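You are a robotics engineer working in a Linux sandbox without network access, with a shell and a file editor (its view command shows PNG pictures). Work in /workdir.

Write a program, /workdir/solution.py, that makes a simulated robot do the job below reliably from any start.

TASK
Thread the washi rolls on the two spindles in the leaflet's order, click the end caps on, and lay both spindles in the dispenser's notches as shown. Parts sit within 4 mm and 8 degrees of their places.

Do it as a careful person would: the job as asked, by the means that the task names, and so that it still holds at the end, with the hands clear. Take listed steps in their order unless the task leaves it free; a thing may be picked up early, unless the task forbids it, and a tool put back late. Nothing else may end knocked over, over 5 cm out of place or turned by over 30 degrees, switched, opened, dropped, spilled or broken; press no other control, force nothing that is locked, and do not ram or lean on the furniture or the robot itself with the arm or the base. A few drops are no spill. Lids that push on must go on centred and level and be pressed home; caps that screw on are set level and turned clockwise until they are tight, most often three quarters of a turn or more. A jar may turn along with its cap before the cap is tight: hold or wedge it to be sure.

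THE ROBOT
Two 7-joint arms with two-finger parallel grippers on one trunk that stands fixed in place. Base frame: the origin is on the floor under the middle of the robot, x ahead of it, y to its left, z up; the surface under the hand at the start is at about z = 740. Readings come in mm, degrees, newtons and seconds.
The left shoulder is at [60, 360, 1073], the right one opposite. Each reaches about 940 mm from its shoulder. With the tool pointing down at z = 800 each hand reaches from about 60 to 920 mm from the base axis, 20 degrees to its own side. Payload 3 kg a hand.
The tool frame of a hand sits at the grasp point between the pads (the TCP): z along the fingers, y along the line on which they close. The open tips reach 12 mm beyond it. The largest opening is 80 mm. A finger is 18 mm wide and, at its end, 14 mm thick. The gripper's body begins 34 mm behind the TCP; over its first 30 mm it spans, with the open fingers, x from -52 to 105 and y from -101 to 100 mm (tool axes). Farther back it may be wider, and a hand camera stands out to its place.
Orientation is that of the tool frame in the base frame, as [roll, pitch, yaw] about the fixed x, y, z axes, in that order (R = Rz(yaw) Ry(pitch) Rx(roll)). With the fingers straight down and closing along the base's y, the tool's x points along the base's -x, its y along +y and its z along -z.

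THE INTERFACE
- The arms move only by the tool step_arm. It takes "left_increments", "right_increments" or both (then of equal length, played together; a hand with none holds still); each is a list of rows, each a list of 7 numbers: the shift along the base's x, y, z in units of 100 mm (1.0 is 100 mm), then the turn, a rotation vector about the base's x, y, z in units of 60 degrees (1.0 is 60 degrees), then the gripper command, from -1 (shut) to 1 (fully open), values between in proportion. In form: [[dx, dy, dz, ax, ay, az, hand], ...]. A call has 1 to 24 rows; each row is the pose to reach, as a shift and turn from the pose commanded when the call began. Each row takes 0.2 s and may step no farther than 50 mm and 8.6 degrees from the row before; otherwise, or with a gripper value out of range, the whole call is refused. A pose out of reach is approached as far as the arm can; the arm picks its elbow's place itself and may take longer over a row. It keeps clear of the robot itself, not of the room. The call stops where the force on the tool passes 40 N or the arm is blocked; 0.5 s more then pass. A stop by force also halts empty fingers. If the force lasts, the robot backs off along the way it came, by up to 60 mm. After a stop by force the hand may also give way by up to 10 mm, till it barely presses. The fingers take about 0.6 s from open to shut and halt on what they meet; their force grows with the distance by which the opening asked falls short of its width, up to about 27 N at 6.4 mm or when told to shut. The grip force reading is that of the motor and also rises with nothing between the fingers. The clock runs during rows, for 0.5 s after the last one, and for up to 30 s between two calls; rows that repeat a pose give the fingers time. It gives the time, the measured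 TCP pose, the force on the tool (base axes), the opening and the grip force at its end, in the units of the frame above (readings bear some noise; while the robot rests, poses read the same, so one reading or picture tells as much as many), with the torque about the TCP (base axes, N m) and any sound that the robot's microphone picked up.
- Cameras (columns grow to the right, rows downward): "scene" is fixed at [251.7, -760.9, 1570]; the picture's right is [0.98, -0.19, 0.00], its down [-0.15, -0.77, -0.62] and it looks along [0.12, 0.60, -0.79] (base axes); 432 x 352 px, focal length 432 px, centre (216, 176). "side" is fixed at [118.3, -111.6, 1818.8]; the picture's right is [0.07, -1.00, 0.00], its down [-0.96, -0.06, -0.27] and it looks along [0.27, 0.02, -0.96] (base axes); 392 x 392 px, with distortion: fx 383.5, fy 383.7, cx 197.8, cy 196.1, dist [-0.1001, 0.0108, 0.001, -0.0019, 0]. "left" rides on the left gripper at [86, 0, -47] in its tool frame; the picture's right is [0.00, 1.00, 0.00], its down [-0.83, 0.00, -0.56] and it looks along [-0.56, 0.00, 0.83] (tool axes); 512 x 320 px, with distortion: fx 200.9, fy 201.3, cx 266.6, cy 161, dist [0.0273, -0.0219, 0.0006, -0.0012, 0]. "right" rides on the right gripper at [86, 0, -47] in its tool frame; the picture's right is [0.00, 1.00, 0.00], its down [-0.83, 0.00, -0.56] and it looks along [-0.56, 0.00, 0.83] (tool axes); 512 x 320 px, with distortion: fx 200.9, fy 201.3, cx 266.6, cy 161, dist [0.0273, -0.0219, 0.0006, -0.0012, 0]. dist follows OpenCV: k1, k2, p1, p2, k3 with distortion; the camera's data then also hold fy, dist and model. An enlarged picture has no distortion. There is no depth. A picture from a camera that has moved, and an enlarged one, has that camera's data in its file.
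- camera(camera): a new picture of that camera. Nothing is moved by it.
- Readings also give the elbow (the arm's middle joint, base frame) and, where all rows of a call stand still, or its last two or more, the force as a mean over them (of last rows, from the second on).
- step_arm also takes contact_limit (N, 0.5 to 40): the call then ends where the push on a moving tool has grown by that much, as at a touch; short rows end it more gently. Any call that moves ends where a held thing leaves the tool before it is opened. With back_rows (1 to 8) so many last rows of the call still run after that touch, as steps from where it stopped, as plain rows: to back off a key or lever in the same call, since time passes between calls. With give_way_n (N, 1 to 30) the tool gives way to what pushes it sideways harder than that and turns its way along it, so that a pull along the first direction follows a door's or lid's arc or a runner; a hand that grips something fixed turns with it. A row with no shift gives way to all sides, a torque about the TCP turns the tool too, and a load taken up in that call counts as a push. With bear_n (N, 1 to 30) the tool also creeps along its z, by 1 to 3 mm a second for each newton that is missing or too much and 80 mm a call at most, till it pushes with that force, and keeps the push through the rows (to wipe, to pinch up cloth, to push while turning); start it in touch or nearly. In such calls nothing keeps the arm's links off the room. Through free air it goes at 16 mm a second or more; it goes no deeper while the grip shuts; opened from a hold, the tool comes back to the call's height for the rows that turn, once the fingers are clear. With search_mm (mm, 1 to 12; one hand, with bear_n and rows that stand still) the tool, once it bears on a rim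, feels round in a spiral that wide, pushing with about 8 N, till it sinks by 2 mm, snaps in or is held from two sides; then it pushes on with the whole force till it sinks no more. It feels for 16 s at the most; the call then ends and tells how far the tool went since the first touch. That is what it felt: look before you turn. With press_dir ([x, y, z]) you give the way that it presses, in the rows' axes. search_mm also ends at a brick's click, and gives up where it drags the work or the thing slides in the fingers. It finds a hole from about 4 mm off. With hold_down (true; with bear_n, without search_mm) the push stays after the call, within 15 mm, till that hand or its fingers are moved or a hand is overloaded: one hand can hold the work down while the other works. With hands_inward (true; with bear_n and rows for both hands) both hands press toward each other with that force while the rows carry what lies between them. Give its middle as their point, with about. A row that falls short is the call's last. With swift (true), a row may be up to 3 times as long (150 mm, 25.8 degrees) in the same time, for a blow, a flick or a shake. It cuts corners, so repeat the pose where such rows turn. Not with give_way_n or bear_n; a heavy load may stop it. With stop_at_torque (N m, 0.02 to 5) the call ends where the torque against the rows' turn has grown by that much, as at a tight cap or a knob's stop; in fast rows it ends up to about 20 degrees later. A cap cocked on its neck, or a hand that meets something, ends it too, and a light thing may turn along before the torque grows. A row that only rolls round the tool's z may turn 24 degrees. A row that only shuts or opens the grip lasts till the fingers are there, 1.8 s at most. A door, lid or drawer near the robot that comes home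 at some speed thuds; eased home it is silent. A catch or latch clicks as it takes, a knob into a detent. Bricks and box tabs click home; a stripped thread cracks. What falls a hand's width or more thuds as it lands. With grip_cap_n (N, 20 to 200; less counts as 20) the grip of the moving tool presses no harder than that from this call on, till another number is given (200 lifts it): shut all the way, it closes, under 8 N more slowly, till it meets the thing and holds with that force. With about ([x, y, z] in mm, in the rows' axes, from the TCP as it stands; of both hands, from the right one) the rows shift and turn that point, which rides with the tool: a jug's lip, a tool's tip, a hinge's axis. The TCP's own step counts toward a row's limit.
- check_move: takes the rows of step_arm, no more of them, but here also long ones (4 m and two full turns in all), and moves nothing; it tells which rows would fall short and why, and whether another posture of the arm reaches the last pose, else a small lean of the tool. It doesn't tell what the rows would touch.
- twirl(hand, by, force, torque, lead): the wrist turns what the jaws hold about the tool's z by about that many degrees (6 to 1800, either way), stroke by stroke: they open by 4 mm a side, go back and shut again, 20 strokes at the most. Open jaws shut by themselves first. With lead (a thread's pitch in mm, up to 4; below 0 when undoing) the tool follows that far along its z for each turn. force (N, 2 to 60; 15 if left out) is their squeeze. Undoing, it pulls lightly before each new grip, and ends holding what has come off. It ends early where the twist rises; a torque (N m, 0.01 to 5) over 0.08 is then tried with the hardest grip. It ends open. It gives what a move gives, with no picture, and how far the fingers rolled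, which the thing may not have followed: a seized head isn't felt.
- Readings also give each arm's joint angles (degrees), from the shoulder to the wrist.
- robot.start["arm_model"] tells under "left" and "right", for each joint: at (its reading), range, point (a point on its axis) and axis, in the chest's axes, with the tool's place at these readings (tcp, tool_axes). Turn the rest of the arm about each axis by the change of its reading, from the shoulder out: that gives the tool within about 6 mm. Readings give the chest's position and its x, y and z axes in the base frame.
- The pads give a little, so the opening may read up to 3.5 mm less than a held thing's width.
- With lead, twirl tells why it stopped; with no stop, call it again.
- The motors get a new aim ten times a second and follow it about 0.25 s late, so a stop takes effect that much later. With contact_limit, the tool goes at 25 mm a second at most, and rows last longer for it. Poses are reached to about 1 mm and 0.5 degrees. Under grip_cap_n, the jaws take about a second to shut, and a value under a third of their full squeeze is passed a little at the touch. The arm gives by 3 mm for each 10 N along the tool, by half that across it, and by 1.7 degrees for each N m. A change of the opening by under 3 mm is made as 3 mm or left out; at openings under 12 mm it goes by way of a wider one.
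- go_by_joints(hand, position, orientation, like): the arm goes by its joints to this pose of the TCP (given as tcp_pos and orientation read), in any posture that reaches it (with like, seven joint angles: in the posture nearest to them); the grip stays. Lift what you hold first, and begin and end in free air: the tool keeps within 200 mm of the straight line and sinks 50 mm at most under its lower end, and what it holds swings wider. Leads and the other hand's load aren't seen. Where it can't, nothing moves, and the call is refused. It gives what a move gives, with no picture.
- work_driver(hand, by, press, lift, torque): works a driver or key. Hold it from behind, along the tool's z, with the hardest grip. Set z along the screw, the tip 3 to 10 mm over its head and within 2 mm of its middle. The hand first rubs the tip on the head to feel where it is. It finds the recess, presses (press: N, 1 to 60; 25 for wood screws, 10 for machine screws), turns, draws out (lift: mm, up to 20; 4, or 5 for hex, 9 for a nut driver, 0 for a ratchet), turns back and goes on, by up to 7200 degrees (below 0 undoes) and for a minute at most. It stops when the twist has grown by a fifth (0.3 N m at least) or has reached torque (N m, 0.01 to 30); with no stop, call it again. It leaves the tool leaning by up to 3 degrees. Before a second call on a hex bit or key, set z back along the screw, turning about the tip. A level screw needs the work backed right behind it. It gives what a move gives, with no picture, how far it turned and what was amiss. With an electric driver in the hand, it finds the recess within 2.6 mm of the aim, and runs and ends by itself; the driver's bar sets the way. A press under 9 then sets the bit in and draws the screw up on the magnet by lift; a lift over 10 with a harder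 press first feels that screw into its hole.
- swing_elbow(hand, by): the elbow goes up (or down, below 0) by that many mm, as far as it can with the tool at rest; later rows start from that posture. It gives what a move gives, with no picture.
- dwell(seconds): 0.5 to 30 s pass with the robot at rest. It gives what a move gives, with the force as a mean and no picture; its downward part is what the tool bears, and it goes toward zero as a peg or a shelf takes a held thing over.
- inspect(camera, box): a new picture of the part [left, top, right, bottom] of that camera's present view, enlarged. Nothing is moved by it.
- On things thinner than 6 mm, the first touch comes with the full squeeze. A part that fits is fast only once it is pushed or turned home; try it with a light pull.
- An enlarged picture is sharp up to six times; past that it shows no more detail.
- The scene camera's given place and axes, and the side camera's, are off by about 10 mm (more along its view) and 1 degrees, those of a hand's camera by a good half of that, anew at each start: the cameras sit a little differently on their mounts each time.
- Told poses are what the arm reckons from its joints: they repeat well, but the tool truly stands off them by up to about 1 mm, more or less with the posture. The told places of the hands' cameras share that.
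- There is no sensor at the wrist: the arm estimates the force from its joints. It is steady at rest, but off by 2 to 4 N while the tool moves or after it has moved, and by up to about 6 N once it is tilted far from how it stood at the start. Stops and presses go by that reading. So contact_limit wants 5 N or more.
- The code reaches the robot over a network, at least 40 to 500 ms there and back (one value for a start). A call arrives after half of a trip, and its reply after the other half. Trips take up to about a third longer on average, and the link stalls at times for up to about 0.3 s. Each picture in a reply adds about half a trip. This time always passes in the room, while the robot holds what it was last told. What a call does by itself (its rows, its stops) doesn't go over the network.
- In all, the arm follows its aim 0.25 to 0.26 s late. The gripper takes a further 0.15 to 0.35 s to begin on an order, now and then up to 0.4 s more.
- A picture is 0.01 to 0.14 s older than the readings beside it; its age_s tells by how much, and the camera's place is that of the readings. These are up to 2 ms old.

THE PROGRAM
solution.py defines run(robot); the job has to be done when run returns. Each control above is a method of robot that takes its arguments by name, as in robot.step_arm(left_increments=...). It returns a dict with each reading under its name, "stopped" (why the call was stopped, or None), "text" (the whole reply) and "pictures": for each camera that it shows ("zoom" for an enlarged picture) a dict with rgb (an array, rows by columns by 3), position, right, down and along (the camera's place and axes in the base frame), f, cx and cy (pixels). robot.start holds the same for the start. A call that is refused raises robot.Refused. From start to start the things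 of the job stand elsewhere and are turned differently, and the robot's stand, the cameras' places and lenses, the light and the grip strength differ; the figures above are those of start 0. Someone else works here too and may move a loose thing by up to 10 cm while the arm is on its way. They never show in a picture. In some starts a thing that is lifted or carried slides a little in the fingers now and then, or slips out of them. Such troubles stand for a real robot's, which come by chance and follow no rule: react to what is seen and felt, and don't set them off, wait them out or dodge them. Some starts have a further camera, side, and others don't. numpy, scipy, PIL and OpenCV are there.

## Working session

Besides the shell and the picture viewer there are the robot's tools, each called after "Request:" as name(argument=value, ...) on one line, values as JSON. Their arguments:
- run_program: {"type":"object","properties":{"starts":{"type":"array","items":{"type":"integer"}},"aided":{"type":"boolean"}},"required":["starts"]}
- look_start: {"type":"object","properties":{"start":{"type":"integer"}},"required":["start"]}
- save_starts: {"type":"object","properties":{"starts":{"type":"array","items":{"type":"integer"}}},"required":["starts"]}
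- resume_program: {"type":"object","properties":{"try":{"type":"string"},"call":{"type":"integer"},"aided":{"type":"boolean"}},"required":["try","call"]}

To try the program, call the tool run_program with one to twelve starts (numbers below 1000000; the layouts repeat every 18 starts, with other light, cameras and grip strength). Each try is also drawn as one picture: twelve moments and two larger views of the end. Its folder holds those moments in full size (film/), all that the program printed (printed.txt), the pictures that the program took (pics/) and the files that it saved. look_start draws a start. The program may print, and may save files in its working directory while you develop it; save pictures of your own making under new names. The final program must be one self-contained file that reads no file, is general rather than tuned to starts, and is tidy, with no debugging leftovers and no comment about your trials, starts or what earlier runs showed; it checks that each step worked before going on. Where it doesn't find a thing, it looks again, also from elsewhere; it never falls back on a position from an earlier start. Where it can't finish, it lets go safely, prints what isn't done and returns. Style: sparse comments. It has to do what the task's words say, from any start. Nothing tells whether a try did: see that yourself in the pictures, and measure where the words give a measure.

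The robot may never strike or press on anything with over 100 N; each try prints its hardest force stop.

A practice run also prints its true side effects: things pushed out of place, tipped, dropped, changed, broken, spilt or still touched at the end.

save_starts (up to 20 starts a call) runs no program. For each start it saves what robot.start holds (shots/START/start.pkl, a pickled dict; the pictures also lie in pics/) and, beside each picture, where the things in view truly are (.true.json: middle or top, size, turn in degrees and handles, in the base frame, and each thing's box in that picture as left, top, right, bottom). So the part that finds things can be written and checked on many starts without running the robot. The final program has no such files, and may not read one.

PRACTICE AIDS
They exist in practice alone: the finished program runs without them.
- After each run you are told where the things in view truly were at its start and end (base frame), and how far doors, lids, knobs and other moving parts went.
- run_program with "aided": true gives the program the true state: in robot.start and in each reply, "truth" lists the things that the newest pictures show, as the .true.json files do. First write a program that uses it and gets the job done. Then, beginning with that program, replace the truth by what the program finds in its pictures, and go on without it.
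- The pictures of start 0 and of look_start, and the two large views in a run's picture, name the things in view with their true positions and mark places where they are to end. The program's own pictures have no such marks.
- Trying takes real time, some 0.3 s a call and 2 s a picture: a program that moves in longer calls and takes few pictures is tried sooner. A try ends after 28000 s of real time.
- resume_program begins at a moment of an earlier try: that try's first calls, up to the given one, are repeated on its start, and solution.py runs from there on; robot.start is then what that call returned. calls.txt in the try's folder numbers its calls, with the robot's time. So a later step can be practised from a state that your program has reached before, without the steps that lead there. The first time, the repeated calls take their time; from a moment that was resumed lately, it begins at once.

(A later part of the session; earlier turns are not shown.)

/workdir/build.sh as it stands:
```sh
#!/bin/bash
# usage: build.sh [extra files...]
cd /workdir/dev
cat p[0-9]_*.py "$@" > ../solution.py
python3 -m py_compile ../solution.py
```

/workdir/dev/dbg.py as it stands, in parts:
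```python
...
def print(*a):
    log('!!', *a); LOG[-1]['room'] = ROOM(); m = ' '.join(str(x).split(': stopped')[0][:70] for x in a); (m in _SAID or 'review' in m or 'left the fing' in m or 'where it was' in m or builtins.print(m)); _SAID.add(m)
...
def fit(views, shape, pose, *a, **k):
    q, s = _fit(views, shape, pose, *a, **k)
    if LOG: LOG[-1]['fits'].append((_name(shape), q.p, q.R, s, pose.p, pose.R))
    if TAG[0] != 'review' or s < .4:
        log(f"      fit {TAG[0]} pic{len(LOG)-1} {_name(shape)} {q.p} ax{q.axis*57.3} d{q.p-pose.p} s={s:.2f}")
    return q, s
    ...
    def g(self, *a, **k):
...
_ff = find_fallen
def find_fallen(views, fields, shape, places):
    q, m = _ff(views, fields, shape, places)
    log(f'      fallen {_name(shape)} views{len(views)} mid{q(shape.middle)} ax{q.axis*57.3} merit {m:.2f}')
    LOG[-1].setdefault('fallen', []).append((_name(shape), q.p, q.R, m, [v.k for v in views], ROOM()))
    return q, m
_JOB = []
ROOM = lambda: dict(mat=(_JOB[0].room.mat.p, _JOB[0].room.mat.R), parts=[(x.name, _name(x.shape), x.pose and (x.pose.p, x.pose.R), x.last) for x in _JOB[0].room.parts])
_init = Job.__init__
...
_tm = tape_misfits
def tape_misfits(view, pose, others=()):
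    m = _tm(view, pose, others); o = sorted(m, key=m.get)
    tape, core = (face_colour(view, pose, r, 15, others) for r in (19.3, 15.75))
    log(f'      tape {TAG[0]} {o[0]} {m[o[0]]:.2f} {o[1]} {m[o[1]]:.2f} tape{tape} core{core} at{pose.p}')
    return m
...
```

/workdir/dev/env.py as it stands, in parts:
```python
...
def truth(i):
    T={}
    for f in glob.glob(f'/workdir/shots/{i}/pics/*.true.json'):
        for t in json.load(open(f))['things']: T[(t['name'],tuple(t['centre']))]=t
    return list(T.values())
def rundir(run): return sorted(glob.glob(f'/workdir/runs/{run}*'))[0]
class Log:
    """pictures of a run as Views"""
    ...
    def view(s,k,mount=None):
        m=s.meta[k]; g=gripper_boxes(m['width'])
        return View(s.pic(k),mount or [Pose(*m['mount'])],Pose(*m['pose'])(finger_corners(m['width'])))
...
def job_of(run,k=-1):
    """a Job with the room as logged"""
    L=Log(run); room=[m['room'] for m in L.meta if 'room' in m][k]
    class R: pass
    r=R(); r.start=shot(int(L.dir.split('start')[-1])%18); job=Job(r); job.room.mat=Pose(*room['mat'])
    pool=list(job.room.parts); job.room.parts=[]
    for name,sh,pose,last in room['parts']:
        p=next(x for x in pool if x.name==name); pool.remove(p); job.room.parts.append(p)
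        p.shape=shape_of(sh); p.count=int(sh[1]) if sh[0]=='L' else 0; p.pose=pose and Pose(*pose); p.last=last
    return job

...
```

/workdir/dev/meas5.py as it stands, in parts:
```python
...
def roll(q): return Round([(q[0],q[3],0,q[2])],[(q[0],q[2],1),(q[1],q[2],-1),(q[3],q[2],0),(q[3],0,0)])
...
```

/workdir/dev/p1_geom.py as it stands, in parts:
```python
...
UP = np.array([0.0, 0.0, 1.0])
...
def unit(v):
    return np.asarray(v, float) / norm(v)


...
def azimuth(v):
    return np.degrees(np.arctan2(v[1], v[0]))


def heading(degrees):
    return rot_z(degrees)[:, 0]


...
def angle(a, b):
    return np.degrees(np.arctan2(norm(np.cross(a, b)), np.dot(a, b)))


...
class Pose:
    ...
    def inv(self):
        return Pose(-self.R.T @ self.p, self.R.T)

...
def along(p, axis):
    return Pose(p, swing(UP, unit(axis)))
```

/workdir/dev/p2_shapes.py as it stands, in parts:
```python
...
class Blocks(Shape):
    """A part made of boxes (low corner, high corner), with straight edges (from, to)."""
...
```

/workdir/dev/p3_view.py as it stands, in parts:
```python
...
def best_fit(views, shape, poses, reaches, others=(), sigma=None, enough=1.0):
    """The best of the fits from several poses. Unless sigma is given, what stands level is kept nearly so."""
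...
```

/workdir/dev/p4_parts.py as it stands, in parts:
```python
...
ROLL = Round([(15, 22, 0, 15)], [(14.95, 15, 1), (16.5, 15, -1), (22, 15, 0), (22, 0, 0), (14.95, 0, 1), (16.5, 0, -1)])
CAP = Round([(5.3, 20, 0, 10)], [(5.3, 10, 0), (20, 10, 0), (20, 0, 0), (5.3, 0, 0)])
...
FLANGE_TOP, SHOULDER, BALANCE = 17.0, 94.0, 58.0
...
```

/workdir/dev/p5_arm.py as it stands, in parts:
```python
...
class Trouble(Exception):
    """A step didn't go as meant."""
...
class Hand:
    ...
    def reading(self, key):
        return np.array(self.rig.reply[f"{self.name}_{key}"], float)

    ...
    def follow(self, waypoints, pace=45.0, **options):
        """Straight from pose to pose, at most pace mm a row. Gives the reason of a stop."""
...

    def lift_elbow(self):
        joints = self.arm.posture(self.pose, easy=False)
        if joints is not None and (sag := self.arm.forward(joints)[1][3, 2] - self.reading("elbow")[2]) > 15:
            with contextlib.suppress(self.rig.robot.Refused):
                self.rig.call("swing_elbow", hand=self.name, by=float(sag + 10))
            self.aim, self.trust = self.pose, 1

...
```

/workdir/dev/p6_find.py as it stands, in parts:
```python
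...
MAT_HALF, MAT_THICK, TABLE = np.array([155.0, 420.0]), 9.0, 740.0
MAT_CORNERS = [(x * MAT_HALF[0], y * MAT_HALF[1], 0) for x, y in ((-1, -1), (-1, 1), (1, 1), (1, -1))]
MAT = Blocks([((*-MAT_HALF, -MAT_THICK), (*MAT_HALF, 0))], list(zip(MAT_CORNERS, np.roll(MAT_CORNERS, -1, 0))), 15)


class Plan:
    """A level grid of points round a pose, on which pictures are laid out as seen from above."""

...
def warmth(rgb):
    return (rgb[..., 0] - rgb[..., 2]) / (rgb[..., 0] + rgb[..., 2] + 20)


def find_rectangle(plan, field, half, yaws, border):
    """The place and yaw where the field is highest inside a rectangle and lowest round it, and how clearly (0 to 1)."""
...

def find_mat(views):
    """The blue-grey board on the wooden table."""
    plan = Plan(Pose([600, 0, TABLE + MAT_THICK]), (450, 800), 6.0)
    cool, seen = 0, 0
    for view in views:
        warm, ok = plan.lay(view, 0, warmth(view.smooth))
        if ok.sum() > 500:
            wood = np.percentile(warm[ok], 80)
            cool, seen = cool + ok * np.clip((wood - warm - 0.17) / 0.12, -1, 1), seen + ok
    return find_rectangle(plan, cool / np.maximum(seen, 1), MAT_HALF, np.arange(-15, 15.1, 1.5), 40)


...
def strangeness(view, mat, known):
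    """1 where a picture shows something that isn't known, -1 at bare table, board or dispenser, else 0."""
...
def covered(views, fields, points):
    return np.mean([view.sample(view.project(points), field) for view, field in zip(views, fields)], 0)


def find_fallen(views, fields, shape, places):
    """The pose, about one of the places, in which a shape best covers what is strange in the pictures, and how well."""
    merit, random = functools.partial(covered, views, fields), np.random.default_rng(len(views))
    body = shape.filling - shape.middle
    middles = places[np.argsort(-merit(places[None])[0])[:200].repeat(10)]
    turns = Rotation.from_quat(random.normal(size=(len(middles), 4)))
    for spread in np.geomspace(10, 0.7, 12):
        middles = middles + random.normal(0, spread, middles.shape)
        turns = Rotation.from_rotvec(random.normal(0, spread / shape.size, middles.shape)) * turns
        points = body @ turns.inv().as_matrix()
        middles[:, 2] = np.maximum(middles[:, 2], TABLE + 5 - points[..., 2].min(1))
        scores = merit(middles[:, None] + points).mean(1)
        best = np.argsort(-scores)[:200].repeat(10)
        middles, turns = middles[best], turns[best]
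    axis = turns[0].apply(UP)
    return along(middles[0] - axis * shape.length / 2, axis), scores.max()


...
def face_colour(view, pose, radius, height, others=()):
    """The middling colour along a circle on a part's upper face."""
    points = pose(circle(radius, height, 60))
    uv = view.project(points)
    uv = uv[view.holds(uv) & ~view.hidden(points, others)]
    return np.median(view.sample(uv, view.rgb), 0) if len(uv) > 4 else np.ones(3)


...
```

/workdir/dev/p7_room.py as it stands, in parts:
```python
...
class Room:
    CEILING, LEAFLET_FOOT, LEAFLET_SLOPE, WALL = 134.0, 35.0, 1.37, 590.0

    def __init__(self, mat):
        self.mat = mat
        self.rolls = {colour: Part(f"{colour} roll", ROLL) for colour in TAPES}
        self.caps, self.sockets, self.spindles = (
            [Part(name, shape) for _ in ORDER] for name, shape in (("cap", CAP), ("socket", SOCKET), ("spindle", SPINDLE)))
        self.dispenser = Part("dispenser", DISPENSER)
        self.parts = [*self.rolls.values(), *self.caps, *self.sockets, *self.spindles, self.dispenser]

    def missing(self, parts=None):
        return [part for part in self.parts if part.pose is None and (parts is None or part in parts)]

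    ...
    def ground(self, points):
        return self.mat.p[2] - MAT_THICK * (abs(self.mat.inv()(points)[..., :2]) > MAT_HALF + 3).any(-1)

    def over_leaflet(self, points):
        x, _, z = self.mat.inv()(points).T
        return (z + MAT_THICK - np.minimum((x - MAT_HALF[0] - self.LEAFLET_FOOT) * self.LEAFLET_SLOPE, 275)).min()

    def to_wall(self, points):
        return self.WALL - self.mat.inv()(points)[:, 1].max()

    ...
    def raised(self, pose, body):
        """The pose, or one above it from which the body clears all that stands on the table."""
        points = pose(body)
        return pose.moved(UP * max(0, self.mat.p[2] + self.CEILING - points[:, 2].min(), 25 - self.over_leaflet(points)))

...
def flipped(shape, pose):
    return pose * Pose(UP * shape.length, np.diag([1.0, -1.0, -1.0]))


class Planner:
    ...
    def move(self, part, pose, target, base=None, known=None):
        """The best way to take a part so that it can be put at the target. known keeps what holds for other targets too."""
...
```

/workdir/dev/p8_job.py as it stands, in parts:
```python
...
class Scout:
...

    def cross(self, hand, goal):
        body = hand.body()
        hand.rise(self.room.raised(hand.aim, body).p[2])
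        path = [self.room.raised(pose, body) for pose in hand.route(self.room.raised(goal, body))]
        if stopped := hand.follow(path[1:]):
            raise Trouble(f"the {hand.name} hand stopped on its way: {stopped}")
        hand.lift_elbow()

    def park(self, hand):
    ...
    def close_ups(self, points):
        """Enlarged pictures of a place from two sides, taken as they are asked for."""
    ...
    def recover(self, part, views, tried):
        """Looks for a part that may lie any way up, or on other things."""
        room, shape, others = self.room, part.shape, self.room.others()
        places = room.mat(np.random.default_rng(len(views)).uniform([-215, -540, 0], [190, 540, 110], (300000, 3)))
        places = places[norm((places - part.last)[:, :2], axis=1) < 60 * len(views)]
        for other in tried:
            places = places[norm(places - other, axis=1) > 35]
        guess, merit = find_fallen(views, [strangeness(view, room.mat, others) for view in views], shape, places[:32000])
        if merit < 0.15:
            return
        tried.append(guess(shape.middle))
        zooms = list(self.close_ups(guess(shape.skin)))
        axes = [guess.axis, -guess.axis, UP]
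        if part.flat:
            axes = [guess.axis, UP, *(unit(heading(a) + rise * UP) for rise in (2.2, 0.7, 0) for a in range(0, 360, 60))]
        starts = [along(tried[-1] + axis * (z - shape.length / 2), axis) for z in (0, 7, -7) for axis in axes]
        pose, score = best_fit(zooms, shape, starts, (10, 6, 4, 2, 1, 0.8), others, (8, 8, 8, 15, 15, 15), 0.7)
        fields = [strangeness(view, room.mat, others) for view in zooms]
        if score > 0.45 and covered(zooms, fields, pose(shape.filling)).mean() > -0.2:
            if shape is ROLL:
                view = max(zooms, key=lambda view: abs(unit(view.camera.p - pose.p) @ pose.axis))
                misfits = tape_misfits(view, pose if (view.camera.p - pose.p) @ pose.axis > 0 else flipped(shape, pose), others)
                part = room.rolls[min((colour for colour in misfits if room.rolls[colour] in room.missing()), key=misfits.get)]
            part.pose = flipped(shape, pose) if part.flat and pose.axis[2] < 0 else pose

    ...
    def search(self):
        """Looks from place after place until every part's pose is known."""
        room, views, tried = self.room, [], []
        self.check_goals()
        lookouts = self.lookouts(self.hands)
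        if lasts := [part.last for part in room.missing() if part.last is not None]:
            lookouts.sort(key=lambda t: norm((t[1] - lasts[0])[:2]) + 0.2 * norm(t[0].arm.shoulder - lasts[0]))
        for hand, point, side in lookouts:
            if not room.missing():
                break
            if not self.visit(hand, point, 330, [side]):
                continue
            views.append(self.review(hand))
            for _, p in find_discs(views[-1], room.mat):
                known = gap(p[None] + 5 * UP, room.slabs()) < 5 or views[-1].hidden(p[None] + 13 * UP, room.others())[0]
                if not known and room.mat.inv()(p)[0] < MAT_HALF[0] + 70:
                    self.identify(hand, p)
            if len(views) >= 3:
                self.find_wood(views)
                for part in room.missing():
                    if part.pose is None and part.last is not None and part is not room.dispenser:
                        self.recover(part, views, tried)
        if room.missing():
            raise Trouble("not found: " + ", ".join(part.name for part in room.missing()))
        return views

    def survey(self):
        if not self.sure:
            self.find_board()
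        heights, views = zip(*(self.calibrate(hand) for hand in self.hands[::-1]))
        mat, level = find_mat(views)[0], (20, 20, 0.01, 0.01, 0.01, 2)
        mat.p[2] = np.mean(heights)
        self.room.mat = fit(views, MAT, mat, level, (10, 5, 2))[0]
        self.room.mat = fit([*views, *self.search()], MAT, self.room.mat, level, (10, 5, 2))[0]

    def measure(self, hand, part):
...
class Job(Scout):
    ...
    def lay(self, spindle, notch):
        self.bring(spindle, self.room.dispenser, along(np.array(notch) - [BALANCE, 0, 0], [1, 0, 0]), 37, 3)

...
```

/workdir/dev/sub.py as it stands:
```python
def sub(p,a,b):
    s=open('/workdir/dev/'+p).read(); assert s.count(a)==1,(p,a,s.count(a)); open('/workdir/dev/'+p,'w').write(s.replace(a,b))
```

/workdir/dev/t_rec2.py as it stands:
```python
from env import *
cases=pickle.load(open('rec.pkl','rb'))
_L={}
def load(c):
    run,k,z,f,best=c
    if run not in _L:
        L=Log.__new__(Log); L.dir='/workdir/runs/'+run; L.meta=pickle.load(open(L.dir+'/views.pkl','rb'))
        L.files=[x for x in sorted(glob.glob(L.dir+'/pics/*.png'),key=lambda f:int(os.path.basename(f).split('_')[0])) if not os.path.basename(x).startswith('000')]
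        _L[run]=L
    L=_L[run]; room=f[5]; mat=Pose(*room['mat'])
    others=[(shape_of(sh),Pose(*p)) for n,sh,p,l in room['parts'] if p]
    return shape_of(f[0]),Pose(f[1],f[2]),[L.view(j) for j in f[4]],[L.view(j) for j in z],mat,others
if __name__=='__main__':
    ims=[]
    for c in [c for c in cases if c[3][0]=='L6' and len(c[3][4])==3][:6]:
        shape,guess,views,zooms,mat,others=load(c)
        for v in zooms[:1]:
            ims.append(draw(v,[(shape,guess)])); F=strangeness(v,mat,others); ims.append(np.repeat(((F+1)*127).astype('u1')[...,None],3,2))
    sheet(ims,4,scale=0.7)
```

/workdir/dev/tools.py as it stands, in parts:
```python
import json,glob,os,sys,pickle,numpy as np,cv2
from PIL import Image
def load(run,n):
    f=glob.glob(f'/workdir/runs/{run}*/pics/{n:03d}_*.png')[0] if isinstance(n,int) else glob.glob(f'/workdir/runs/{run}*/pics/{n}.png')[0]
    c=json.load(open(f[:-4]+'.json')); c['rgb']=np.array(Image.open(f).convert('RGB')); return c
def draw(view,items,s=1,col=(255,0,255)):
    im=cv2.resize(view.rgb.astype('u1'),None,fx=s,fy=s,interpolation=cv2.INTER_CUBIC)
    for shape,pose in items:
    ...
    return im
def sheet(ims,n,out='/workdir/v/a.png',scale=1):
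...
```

```bash
cd /workdir/dev; cat > t_rec3.py <<'E'
from t_rec2 import *
import time
def ff(views, fields, shape, places, sway, body):
    merit, random = functools.partial(covered, views, fields), np.random.default_rng(len(views))
    body = body - shape.middle
    middles = places[np.argsort(-merit(places[None])[0])[:200].repeat(10)]
    turns = Rotation.from_euler("yz", random.uniform([90 - 90 * sway, 0], [90 + 90 * sway, 360], (len(middles), 2)), degrees=True)
    for spread in np.geomspace(10, 0.7, 12):
        middles = middles + random.normal(0, spread, middles.shape)
        turns = Rotation.from_rotvec(random.normal(0, spread / shape.size, middles.shape) * [sway, sway, 1]) * turns
        points = body @ turns.inv().as_matrix()
        middles[:, 2] = np.maximum(middles[:, 2], TABLE + 3 - points[..., 2].min(1))
        scores = merit(middles[:, None] + points).mean(1)
        best = np.argsort(-scores)[:200].repeat(10)
        middles, turns = middles[best], turns[best]
    axis = turns[0].apply(UP)
    return along(middles[0] - axis * shape.length / 2, axis), scores.max()
def whiteness(views,shape,pose):
    return sum(face_colour(v,pose,20.3,SHOULDER+4,[(shape,pose)]).min() for v in views)
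sel=[c for c in cases if c[3][0]=='L6' and len(c[3][4])<=5] if sys.argv[1]=='L6' else [c for c in cases if c[3][0]==sys.argv[1]]
for c in sel:
    shape,guess,views,zooms,mat,others=load(c); t=time.time()
    fields=[strangeness(v,mat,others) for v in zooms]
    out=[]
    for mode in ('skin','fill'):
        places=guess(shape.middle)+np.random.default_rng(0).normal(0,12,(300,3))
        body=np.vstack([shape.filling[:30],shape.skin[::2]]) if mode=='skin' else shape.filling
        G=[ff(zooms,fields,shape,places,sway,body)[0] for sway in (0.1,1)]+[guess]
        axes=[UP]
        if shape is ROLL: axes += [unit(heading(a) + rise * UP) for rise in (2.2, 0.7, 0) for a in range(0, 360, 60)]
        P=[(g(shape.middle),s*g.axis) for g in G for s in (1,-1)]+[(guess(shape.middle),a) for a in axes]
        starts=[along(m+a*(z-shape.length/2),a) for z in (0,7,-7) for m,a in P]
        pose,score=best_fit(zooms,shape,starts,(10,6,4,2,1,0.8),others,(8,8,8,15,15,15),0.7)
        out.append(f'{mode} el{np.degrees(np.arcsin(pose.axis[2])):4.0f} s{score:.2f}')
        if c[3][0]=='L6': out[-1]+=f' w{whiteness(zooms,shape,pose):4.0f}/{whiteness(zooms,shape,flipped(shape,pose)):4.0f}'
    print(c[0][:3]+c[0][9:],c[1],f'old {c[4]:.2f} |',' | '.join(out),f'{time.time()-t:.0f}s',flush=True)
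E
python3 t_rec3.py L6 > /tmp/a.txt & python3 t_rec3.py SPINDLE; python3 t_rec3.py ROLL; wait; cat /tmp/a.txt
```

```text
0103 87 old 0.77 | skin el  -5 s0.77 | fill el  -5 s0.77 1s
0104 88 old 0.23 | skin el  72 s0.34 | fill el -59 s0.39 6s
0104 133 old 0.75 | skin el  -5 s0.75 | fill el  -5 s0.74 1s
0105 52 old 0.79 | skin el  -5 s0.78 | fill el  -5 s0.78 1s
0106 65 old 0.83 | skin el  -5 s0.83 | fill el  -5 s0.83 1s
0115 66 old 0.15 | skin el  90 s0.57 | fill el  90 s0.62 4s
0115 70 old 0.23 | skin el  89 s0.51 | fill el  90 s0.63 4s
0115 74 old 0.24 | skin el  90 s0.62 | fill el  90 s0.62 4s
0115 78 old 0.63 | skin el  90 s0.63 | fill el  90 s0.63 4s
0132 79 old 0.86 | skin el  -5 s0.86 | fill el  -5 s0.86 1s
0140 66 old 0.44 | skin el  -5 s0.45 | fill el  -5 s0.46 3s
0140 69 old 0.50 | skin el  -5 s0.50 | fill el  -5 s0.53 3s
0146 60 old 0.14 | skin el  -5 s0.85 | fill el  -5 s0.85 1s
0146 63 old 0.85 | skin el  -5 s0.85 | fill el  -5 s0.85 1s
0149 60 old 0.75 | skin el  -5 s0.75 | fill el  -5 s0.75 1s
0103 58 old 0.16 | skin el  68 s0.82 | fill el  68 s0.82 2s
0103 62 old 0.06 | skin el  14 s0.34 | fill el -22 s0.38 7s
0103 66 old 0.08 | skin el -14 s0.35 | fill el  22 s0.39 7s
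0103 70 old 0.00 | skin el  -1 s0.55 | fill el  -1 s0.55 4s
0103 77 old 0.60 | skin el  69 s0.84 | fill el  69 s0.84 1s
01214 135 old 0.27 | skin el  26 s0.37 | fill el -28 s0.33 7s
01214 138 old 0.35 | skin el  25 s0.36 | fill el  15 s0.35 6s
01214 141 old 0.39 | skin el -25 s0.40 | fill el -25 s0.40 6s
01214 144 old 0.49 | skin el  18 s0.49 | fill el  18 s0.49 6s
01214 151 old 0.37 | skin el   1 s0.55 | fill el   1 s0.55 3s
01214 153 old 0.35 | skin el   6 s0.51 | fill el  -6 s0.51 3s
01214 155 old 0.54 | skin el   8 s0.54 | fill el   8 s0.54 3s
01313 92 old 0.88 | skin el -67 s0.88 | fill el  67 s0.88 2s
0132 113 old 0.90 | skin el  64 s0.90 | fill el  64 s0.90 1s
0130 207 old 0.23 | skin el  -0 s0.70 w 301/ 107 | fill el  -0 s0.69 w 305/ 107 3s
0130 210 old 0.26 | skin el  -1 s0.67 w 317/ 106 | fill el  -1 s0.67 w 314/ 106 4s
0130 213 old 0.35 | skin el  -1 s0.70 w 311/ 105 | fill el  -1 s0.69 w 308/ 106 3s
0130 238 old 0.27 | skin el  -0 s0.66 w 289/  74 | fill el  -1 s0.64 w 290/  77 3s
0130 241 old 0.23 | skin el  -1 s0.70 w 315/  86 | fill el  -1 s0.70 w 294/  87 2s
0130 244 old 0.25 | skin el  -1 s0.70 w 324/  91 | fill el  -0 s0.55 w  88/ 321 3s
0131 187 old 0.24 | skin el  -0 s0.69 w 314/ 108 | fill el  -0 s0.69 w 309/ 107 3s
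0131 190 old 0.24 | skin el  -0 s0.70 w 307/ 108 | fill el  -0 s0.69 w 310/ 112 3s
0131 194 old 0.35 | skin el  -0 s0.76 w 361/ 114 | fill el  -0 s0.76 w 361/ 117 1s
01316 188 old 0.26 | skin el   0 s0.79 w 279/  83 | fill el   0 s0.79 w 281/  80 1s
01316 191 old 0.28 | skin el   0 s0.79 w 289/  87 | fill el   0 s0.79 w 292/  81 1s
01316 194 old 0.34 | skin el   0 s0.77 w 307/  63 | fill el   0 s0.77 w 307/  64 1s
01316 220 old 0.23 | skin el  -0 s0.71 w 239/  52 | fill el  -6 s0.46 w 246/  53 3s
01316 223 old 0.24 | skin el  -0 s0.69 w 248/  51 | fill el  -0 s0.69 w 246/  51 4s
01316 226 old 0.25 | skin el  -0 s0.69 w 211/  50 | fill el  -0 s0.69 w 208/  49 4s
0137 218 old 0.27 | skin el  -1 s0.72 w 308/  57 | fill el  -1 s0.71 w 307/  58 2s
0137 222 old 0.70 | skin el  -1 s0.70 w 257/  63 | fill el  -1 s0.70 w 257/  63 5s
0137 240 old 0.28 | skin el   0 s0.64 w 241/  49 | fill el  -0 s0.64 w 242/  49 4s
0137 243 old 0.23 | skin el  -0 s0.56 w 237/  44 | fill el  -2 s0.42 w  72/ 240 4s
0137 246 old 0.23 | skin el   0 s0.59 w 240/  44 | fill el  17 s0.31 w  32/  82 4s
0155044 206 old 0.26 | skin el  -0 s0.65 w 296/  90 | fill el  -1 s0.64 w 299/  88 3s
0155044 209 old 0.31 | skin el  -0 s0.66 w 299/  97 | fill el -24 s0.31 w 124/  91 3s
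0155044 212 old 0.36 | skin el  -1 s0.66 w 285/  83 | fill el  -0 s0.67 w 280/  82 3s
0155044 266 old 0.25 | skin el  -0 s0.66 w 280/  86 | fill el  -1 s0.38 w 177/  52 3s
0155044 269 old 0.35 | skin el  -0 s0.65 w 315/  98 | fill el  -0 s0.65 w 324/  94 3s
0155044 272 old 0.32 | skin el  -0 s0.68 w 297/  89 | fill el  18 s0.32 w  65/ 163 3s
```

```bash
cd /workdir/dev; cp -r . /tmp/dev_bak_$(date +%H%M) 2>/dev/null; python3 - <<'E'
from sub import sub
sub('p6_find.py','''def find_fallen(views, fields, shape, places):
    """The pose, about one of the places, in which a shape best covers what is strange in the pictures, and how well."""
    merit, random = functools.partial(covered, views, fields), np.random.default_rng(len(views))
    body = shape.filling - shape.middle
    middles = places[np.argsort(-merit(places[None])[0])[:200].repeat(10)]
    turns = Rotation.from_quat(random.normal(size=(len(middles), 4)))
''','''def find_fallen(views, fields, shape, places, sway=1.0):
    """The pose, about one of the places, in which a shape best covers what is strange in the pictures, and how well.

    With a small sway, its axis stays nearly level."""
    merit, random = functools.partial(covered, views, fields), np.random.default_rng(len(views))
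    body = np.vstack([shape.filling[:30], shape.skin[::2]]) - shape.middle
    middles = places[np.argsort(-merit(places[None])[0])[:200].repeat(10)]
    angles = random.uniform([90 - 90 * sway, 0], [90 + 90 * sway, 360], (len(middles), 2))
    turns = Rotation.from_euler("yz", angles, degrees=True)
''')
sub('p6_find.py','''spread / shape.size, middles.shape)) * turns''','''spread / shape.size, middles.shape) * [sway, sway, 1]) * turns''')
sub('p6_find.py','TABLE + 5 - points','TABLE + 3 - points')
sub('p6_find.py','''def tape_misfits(''','''def cap_whiteness(views, shape, pose):
    """How white a full spindle is where its cap should be."""
    return sum(face_colour(view, pose, CAP.radius + 0.3, SHOULDER + 4, [(shape, pose)]).min() for view in views)


def tape_misfits(''')
sub('p8_job.py','''        zooms = list(self.close_ups(guess(shape.skin)))
        axes = [guess.axis, -guess.axis, UP]
        if part.flat:
            axes = [guess.axis, UP, *(unit(heading(a) + rise * UP) for rise in (2.2, 0.7, 0) for a in range(0, 360, 60))]
        starts = [along(tried[-1] + axis * (z - shape.length / 2), axis) for z in (0, 7, -7) for axis in axes]
        pose, score = best_fit(zooms, shape, starts, (10, 6, 4, 2, 1, 0.8), others, (8, 8, 8, 15, 15, 15), 0.7)
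        fields = [strangeness(view, room.mat, others) for view in zooms]
        if score > 0.45 and covered(zooms, fields, pose(shape.filling)).mean() > -0.2:
''','''        if not (zooms := list(self.close_ups(guess(shape.skin)))):
            return
        fields, near = [strangeness(view, room.mat, others) for view in zooms], random.normal(tried[-1], 12, (300, 3))
        guesses = [find_fallen(zooms, fields, shape, near, sway)[0] for sway in (0.1, 1)] + [guess]
        leans = [unit(heading(a) + rise * UP) for rise in (2.2, 0.7, 0) for a in range(0, 360, 60)] if part.flat else []
        lines = [(q(shape.middle), sign * q.axis) for q in guesses for sign in (1, -1)] + [(tried[-1], axis) for axis in (UP, *leans)]
        starts = [along(middle + axis * (z - shape.length / 2), axis) for z in (0, 7, -7) for middle, axis in lines]
        pose, score = best_fit(zooms, shape, starts, (10, 6, 4, 2, 1, 0.8), others, (8, 8, 8, 15, 15, 15), 0.7)
        if part.count > 5:
            pose = max(pose, flipped(shape, pose), key=functools.partial(cap_whiteness, zooms, shape))
            pose, score = best_fit(zooms, shape, [pose], (4, 2, 1, 0.8), others)
        if score > 0.45 and covered(zooms, fields, pose(shape.filling)).mean() > -0.2:
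''')
sub('p8_job.py','''        room, shape, others = self.room, part.shape, self.room.others()
        places = room.mat(np.random.default_rng(len(views)).uniform([-215, -540, 0], [190, 540, 110], (300000, 3)))
''','''        room, shape, others, random = self.room, part.shape, self.room.others(), np.random.default_rng(len(views))
        places = room.mat(random.uniform([-215, -540, 0], [190, 540, 110], (300000, 3)))
''')
sub('dbg.py','''def find_fallen(views, fields, shape, places):
    q, m = _ff(views, fields, shape, places)
''','''def find_fallen(views, fields, shape, places, *sway):
    q, m = _ff(views, fields, shape, places, *sway)
    if sway: return q, m
''')
E
cat > t_leaf.py <<'E'
from env import *
W,D,H=210,193,265
C=[(0,-W,0),(0,W,0),(D,W,H),(D,-W,H)]
LEAF=Blocks([((0,-W,-2),(D,W,-1))],list(zip(C,np.roll(C,-1,0))),12)
ims=[]; seen=set()
for d in sorted(glob.glob('/workdir/runs/01[25]*')):
    n=int(d.split('start')[-1])%18
    L=Log(d.split('/')[-1]) if d==rundir(d.split('/')[-1]) else None
    if not L: continue
    rooms=[m['room'] for m in L.meta if 'room' in m]; mat=Pose(*rooms[0]['mat'])
    first=min(k for k,m in enumerate(L.meta) if 'room' in m)
    ks=[k for k in range(first+1) if L.meta[k]['tag']=='review' and not L.meta[k]['zoom']]
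    views=[L.view(k) for k in ks]
    plan=Plan(mat*Pose([330,0,-9]),(200,500),5.0)
    cool,cnt=0,0
    for v in views:
        warm,ok=plan.lay(v,0,warmth(v.smooth))
        if ok.sum()>500:
            wood=np.percentile(warm[ok&(plan.local[...,0]>-170)],85)
            cool,cnt=cool+ok*np.clip((wood-warm-0.12)/0.08,-1,1),cnt+ok
    F=cool/np.maximum(cnt,1)
    t=[t for t in truth(n) if 'leaf' in t['name']]
    print(d.split('/')[-1],len(views),t and (mat.inv()(t[0]['centre']),t[0]['yaw']+90-azimuth(mat.R[:,0])))
    ims.append(cv2.resize(np.repeat(((F[::-1,::-1]+1)*127).astype('u1')[...,None],3,2),None,fx=2,fy=2))
    if len(ims)==1: ims+= [cv2.resize(v.rgb.astype('u1'),(402,251)) for v in views[:7]]
sheet(ims,4)
E
python3 t_leaf.py
```

```text
012_start11 6 (array([324.24, -27.87, 123.7 ]), np.float64(4.984663769775648))
012_start12 8 []
012_start13 9 []
012_start14 5 []
012_start15 5 []
012_start16 4 (array([ 315.36, -117.74,  124.02]), np.float64(3.011641523169216))
012_start17 4 (array([324.97, -23.3 , 124.21]), np.float64(-9.001054790044863))
012_start5 5 []
015_start1008 5 (array([ 304.69, -118.56,  124.26]), np.float64(-0.019110142135573018))
015_start10089 6 []
015_start2017 6 []
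015_start3026 5 []
015_start4035 15 []
015_start5044 4 []
015_start6053 5 []
015_start7062 5 (array([325.18, -71.87, 123.82]), np.float64(10.936436410774489))
015_start8071 7 (array([316.13, -68.29, 124.15]), np.float64(5.238257641644816))
015_start9080 6 (array([306.63, -29.11, 123.73]), np.float64(5.460282501391433))
```

View /workdir/v/a.png

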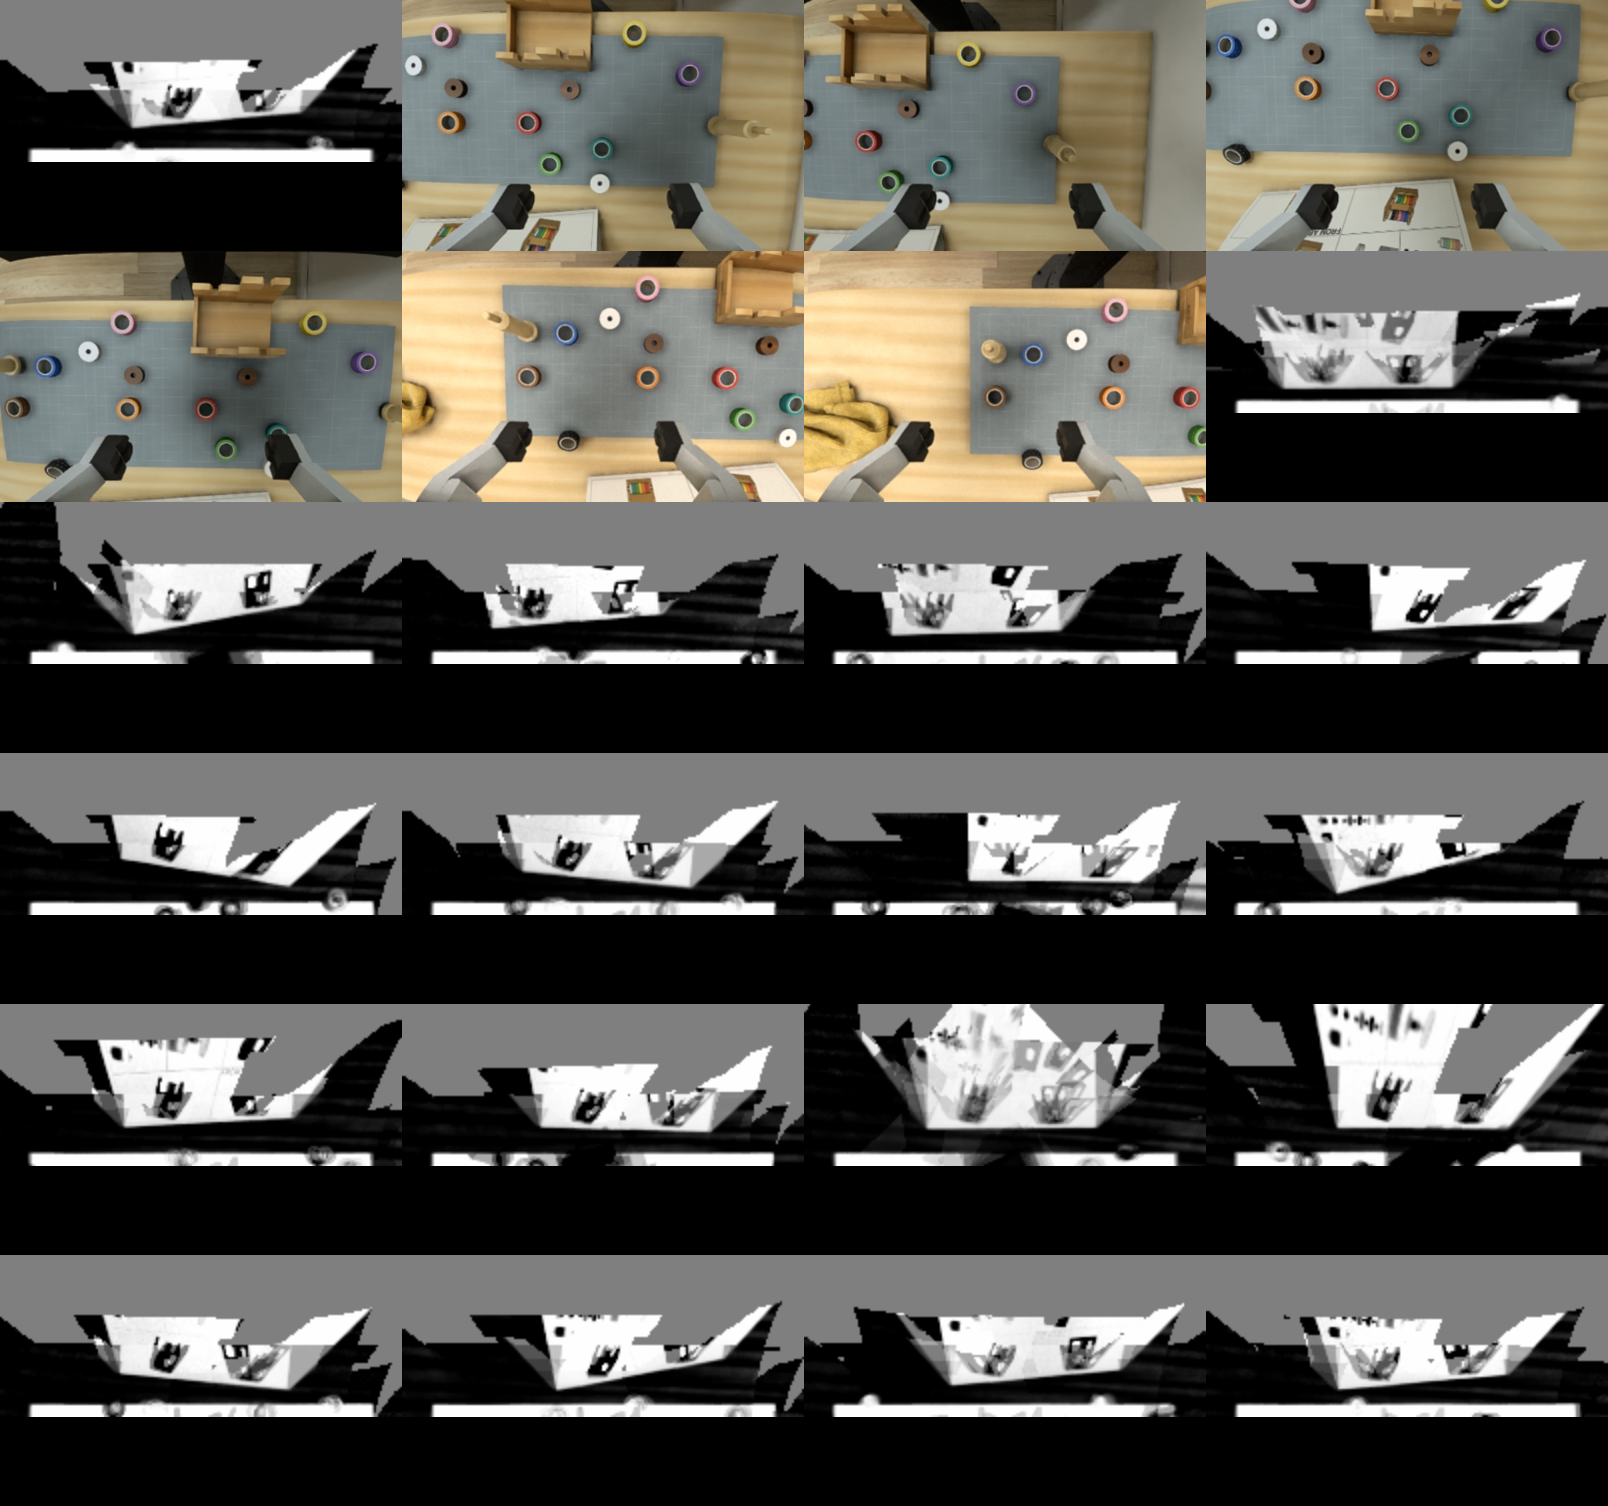

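```bash
cd /workdir/dev; python3 - <<'E'
from sub import sub
sub('p6_find.py','''def find_mat(views):
    """The blue-grey board on the wooden table."""
    plan = Plan(Pose([600, 0, TABLE + MAT_THICK]), (450, 800), 6.0)
    cool, seen = 0, 0
    for view in views:
        warm, ok = plan.lay(view, 0, warmth(view.smooth))
        if ok.sum() > 500:
            wood = np.percentile(warm[ok], 80)
            cool, seen = cool + ok * np.clip((wood - warm - 0.17) / 0.12, -1, 1), seen + ok
    return find_rectangle(plan, cool / np.maximum(seen, 1), MAT_HALF, np.arange(-15, 15.1, 1.5), 40)
''','''def coolness(plan, views, least):
    """-1 where the pictures show the wooden table, 1 where they show something well over least less warm."""
    cool, seen = np.zeros((2, *plan.points.shape[:2]))
    for view in views:
        warm, ok = plan.lay(view, 0, warmth(view.smooth))
        if ok.sum() > 500:
            wood = np.percentile(warm[ok], 80)
            cool, seen = cool + ok * np.clip((wood - warm - least) / (0.7 * least), -1, 1), seen + ok
    return cool / np.maximum(seen, 1)


def find_mat(views):
    """The blue-grey board on the wooden table."""
    plan = Plan(Pose([600, 0, TABLE + MAT_THICK]), (450, 800), 6.0)
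    return find_rectangle(plan, coolness(plan, views, 0.17), MAT_HALF, np.arange(-15, 15.1, 1.5), 40)


def find_leaflet(views, mat):
    """The middle of the foot of the leaflet, which leans back behind the board, and how clearly it is seen."""
    plan = Plan(mat * Pose([MAT_HALF[0] + 125, 0, -MAT_THICK]), (120, 480), 4.0)
    band, _ = find_rectangle(plan, coolness(plan, views, 0.12), (20, LEAFLET_HALF), np.arange(-16, 16.1, 1), 16)
    return fit(views, LEAFLET, band * Pose([-20, 0, 0]), (10, 20, 0.01, 0.01, 0.01, 2), (12, 6, 3))
''')
sub('p6_find.py','''np.roll(MAT_CORNERS, -1, 0))), 15)
''','''np.roll(MAT_CORNERS, -1, 0))), 15)
LEAFLET_HALF, LEAFLET_SLOPE = 210.0, 1.37
LEAFLET_RIM = [(x, side * LEAFLET_HALF, x * LEAFLET_SLOPE) for x, side in ((80, -1), (0, -1), (0, 1), (80, 1))]
LEAFLET = Blocks([((0, -LEAFLET_HALF, -2), (80, LEAFLET_HALF, -1))], list(zip(LEAFLET_RIM, LEAFLET_RIM[1:])), 8)
''')
E
cat > t_leaf.py <<'E'
from env import *
for d in sorted(glob.glob('/workdir/runs/01[1-5]*')):
    n=int(d.split('start')[-1])%18
    try: L=Log(d.split('/')[-1]) if d==rundir(d.split('/')[-1]) else None
    except: continue
    if not L: continue
    rooms=[m['room'] for m in L.meta if 'room' in m]; mat=Pose(*rooms[0]['mat'])
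    first=min(k for k,m in enumerate(L.meta) if 'room' in m)
    ks=[k for k in range(first+1) if L.meta[k]['tag']=='review' and not L.meta[k]['zoom']]
    views=[L.view(k) for k in ks]
    p,s=find_leaflet(views,mat); q=mat.inv()*p
    t=[t for t in truth(n) if 'leaf' in t['name']]
    print(d.split('/')[-1][:3],n,len(views),q([96.5,0,0])[:2].round(),round(azimuth(q.R[:,0]),1),'near',round(q(LEAFLET_RIM)[:,0].min()),f's{s:.2f}',(mat.inv()(t[0]['centre'])[:2].round(),round(t[0]['yaw']+90-azimuth(mat.R[:,0]))) if t else '')
E
python3 t_leaf.py | sort -k2n
```

```text
013 0 5 [ 308. -120.] -0.5 near 210 s0.77 (array([ 306., -121.]), 0)
014 0 5 [ 308. -120.] -0.4 near 210 s0.70 (array([ 306., -121.]), 0)
015 0 5 [ 309. -119.] -0.5 near 211 s0.80 (array([ 305., -119.]), 0)
013 1 6 [332. -13.] 3.1 near 225 s0.77 
015 1 6 [333. -13.] 3.2 near 225 s0.73 
013 2 5 [316. -57.] -1.5 near 214 s0.75 
015 2 5 [316. -57.] -1.5 near 214 s0.73 
011 3 7 [318. -14.] 0.6 near 220 s0.65 
015 3 15 [319. -14.] 0.4 near 221 s0.63 
011 4 4 [318. -32.] -0.2 near 221 s0.76 
013 4 4 [318. -32.] -0.3 near 220 s0.76 
015 4 4 [320. -32.] -0.5 near 221 s0.71 
011 5 5 [313. -16.] -5.4 near 197 s0.70 
012 5 5 [313. -16.] -5.4 near 197 s0.61 
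015 5 5 [313. -15.] -5.4 near 197 s0.76 
011 6 5 [326. -64.] 10.6 near 193 s0.65 (array([325., -71.]), 11)
014 6 5 [326. -63.] 10.5 near 193 s0.63 (array([325., -71.]), 11)
015 6 5 [328. -72.] 10.7 near 194 s0.63 (array([325., -72.]), 11)
011 7 9 [322. -66.] 5.5 near 206 s0.65 (array([317., -67.]), 5)
013 7 9 [320. -67.] 5.3 near 205 s0.55 (array([317., -67.]), 5)
015 7 7 [322. -65.] 5.2 near 207 s0.67 (array([316., -68.]), 5)
011 8 6 [311. -27.] 5.0 near 197 s0.69 (array([308., -29.]), 5)
015 8 6 [311. -29.] 5.2 near 195 s0.72 (array([307., -29.]), 5)
011 9 6 [326.  -3.] 14.3 near 180 s0.69 
013 9 6 [326.  -4.] 14.2 near 181 s0.67 
014 9 6 [326.  -4.] 14.1 near 181 s0.66 
015 9 6 [327.  -2.] 15.1 near 179 s0.61 
011 10 5 [320.  36.] -7.8 near 196 s0.77 
012 11 6 [327. -24.] 5.3 near 212 s0.59 (array([324., -28.]), 5)
012 12 8 [287.  96.] 0.5 near 189 s0.62 
012 13 9 [333. -19.] 10.4 near 200 s0.58 
013 13 9 [333. -21.] 10.5 near 200 s0.62 
012 14 5 [330.  77.] 4.8 near 217 s0.81 
013 14 5 [330.  76.] 4.6 near 217 s0.72 
012 15 5 [302.  76.] 1.6 near 200 s0.76 
012 16 4 [ 319. -117.] 3.0 near 212 s0.77 (array([ 315., -118.]), 3)
013 16 4 [ 319. -117.] 3.0 near 212 s0.76 (array([ 315., -118.]), 3)
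012 17 4 [330. -21.] -9.1 near 202 s0.63 (array([325., -23.]), -9)
```

```bash
cd /workdir/dev; python3 - <<'E'
from sub import sub
sub('p7_room.py','''    CEILING, LEAFLET_FOOT, LEAFLET_SLOPE, WALL = 134.0, 35.0, 1.37, 590.0

    def __init__(self, mat):
        self.mat = mat
''','''    CEILING, WALL = 134.0, 590.0

    def __init__(self, mat):
        self.mat = mat
        self.leaflet, self.leaflet_half = Pose([MAT_HALF[0] + 35, 0, -MAT_THICK]), np.inf
''')
sub('p7_room.py','''    def over_leaflet(self, points):
        x, _, z = self.mat.inv()(points).T
        return (z + MAT_THICK - np.minimum((x - MAT_HALF[0] - self.LEAFLET_FOOT) * self.LEAFLET_SLOPE, 275)).min()
''','''    def over_leaflet(self, points, beside=18):
        x, y, z = (self.mat * self.leaflet).inv()(points).T
        return np.min(z - np.minimum((x + 3) * LEAFLET_SLOPE, 275), initial=np.inf, where=abs(y) < self.leaflet_half + beside)
''')
sub('p7_room.py','25 - self.over_leaflet(points)))','25 - self.over_leaflet(points, 70)))')
sub('p8_job.py','''        self.room.mat = fit([*views, *self.search()], MAT, self.room.mat, level, (10, 5, 2))[0]
''','''        views = [*views, *self.search()]
        self.room.mat = fit(views, MAT, self.room.mat, level, (10, 5, 2))[0]
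        leaflet, score = find_leaflet(views, self.room.mat)
        if score > 0.45:
            self.room.leaflet, self.room.leaflet_half = self.room.mat.inv() * leaflet, LEAFLET_HALF
''')
sub('p8_job.py','''room.mat.inv()(p)[0] < MAT_HALF[0] + 70:''','''room.over_leaflet(p[None], 0) > -40:''')
sub('p8_job.py','''        if stopped := hand.follow(path[1:]):
            raise Trouble(f"the {hand.name} hand stopped on its way: {stopped}")
        hand.lift_elbow()
''','''        stride = 4 if angle(path[0].axis, path[-1].axis) > 35 else len(path)
        for i in range(1, len(path), stride):
            if stopped := hand.follow(path[i:i + stride]):
                raise Trouble(f"the {hand.name} hand stopped on its way: {stopped}")
            hand.lift_elbow(4 if self.room.to_wall(hand.reading("elbow")[None]) < 220 else 15)
''')
sub('p8_job.py','''    def cross(self, hand, goal):
''','''    def cross(self, hand, goal):
        """Over everything to a pose. A change of lean swings the elbow out, so it is made in short stages."""
''')
sub('p5_arm.py','''    def lift_elbow(self):
''','''    def lift_elbow(self, slack):
''')
sub('p5_arm.py','self.reading("elbow")[2]) > 15:','self.reading("elbow")[2]) > slack:')
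sub('dbg.py','''ROOM = lambda: dict(mat=''','''ROOM = lambda: dict(leaf=(_JOB[0].room.leaflet.p, _JOB[0].room.leaflet.R, _JOB[0].room.leaflet_half), mat=''')
sub('env.py',"job.room.mat=Pose(*room['mat'])\n","job.room.mat=Pose(*room['mat'])\n    if 'leaf' in room: job.room.leaflet=Pose(*room['leaf'][:2]); job.room.leaflet_half=room['leaf'][2]\n")
E
cat > t_reach.py <<'E'
from env import *
import time
run=sys.argv[1]
job=job_of(run,0); room=job.room; L=Log(run)
first=min(k for k,m in enumerate(L.meta) if 'room' in m)
views=[L.view(k) for k in range(first+1) if L.meta[k]['tag']=='review' and not L.meta[k]['zoom']]
leaf,s=find_leaflet(views,room.mat); room.leaflet,room.leaflet_half=room.mat.inv()*leaf,LEAFLET_HALF
print(run,room.mat.p,room.leaflet.p,azimuth(room.leaflet.R[:,0]))
cap=room.caps[0]; room.parts=[cap]
for x in (250,225,200,175,120,0,-120,-170):
    row=''
    for y in range(520,-521,-80):
        p=room.mat([x,y,0]); p[2]=room.ground(p); cap.pose=Pose(p)
        if room.over_leaflet(cap.pose(CAP.skin),0)<-5: row+='   L'; continue
        spot=Pose(room.mat([0,np.clip(y,-250,250),0]))
        c=job.planner.move(cap,cap.pose,spot).cost
        row+=f'{c:4.0f}'
    print(f'{x:5d}',row,flush=True)
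E
python3 t_reach.py 015_start8071 > /tmp/a.txt & python3 t_reach.py 015_start5044; wait; cat /tmp/a.txt
```

```text
015_start5044 [705.72 -49.37 748.62] [223.05 -31.64  -9.  ] -0.5070966192286332
  250  inf inf inf inf inf   L   L   L   L   L inf inf inf inf
  225  inf  12  12  13 inf   L   L   L   L   L inf inf inf inf
  200   11   6   7   8  12 inf inf inf  15  15  12  10  12 inf
  175   10   4   4   5   7  12 inf  12   8   6   5   5   7  11
  120    4   1   1   2   2   3   7   4   2   2   2   3   5   3
    0    6   0   0   0   0   0   0   0   0   0   0   0   0   0
 -120    6   2   1   1   0   0   0   0   0   0   1   0   0   0
 -170    6   1   1   3   2   0   0   1   2   2   3   3   2   1
015_start8071 [491.99 100.08 748.84] [226.05 -73.76  -9.  ] 5.193111728131555
  250    7   1   1   1   4   L   L   L   L   L   L   2   2   2
  225    7   1   1   1   2   L   L   L   L   L   3   2   2   2
  200    7   1   1   1   3   L   L   6   0   1   2   2   2   2
  175    7   1   1   1   1   3   2   1   0   2   2   2   2   2
  120    6   2   1   1   1   1   0   1   0   1   2   2   3   2
    0    6   4   1   1   1   1   1   0   0   1   1   1   3   1
 -120    8   9   4   4   5   0   0   1   1   1   3   4   8   4
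 -170    8   4   7   6   6   0   0   3   2   4   4   6   7   6
```

```bash
cd /workdir; ./build.sh dbg.py; python3 -c "import solution"; python3 -c "print([n%18 for n in (1018,2027,3036,4045,5054,6063,7072,8081)])"
```

```text
[10, 11, 12, 13, 14, 15, 16, 17]
```

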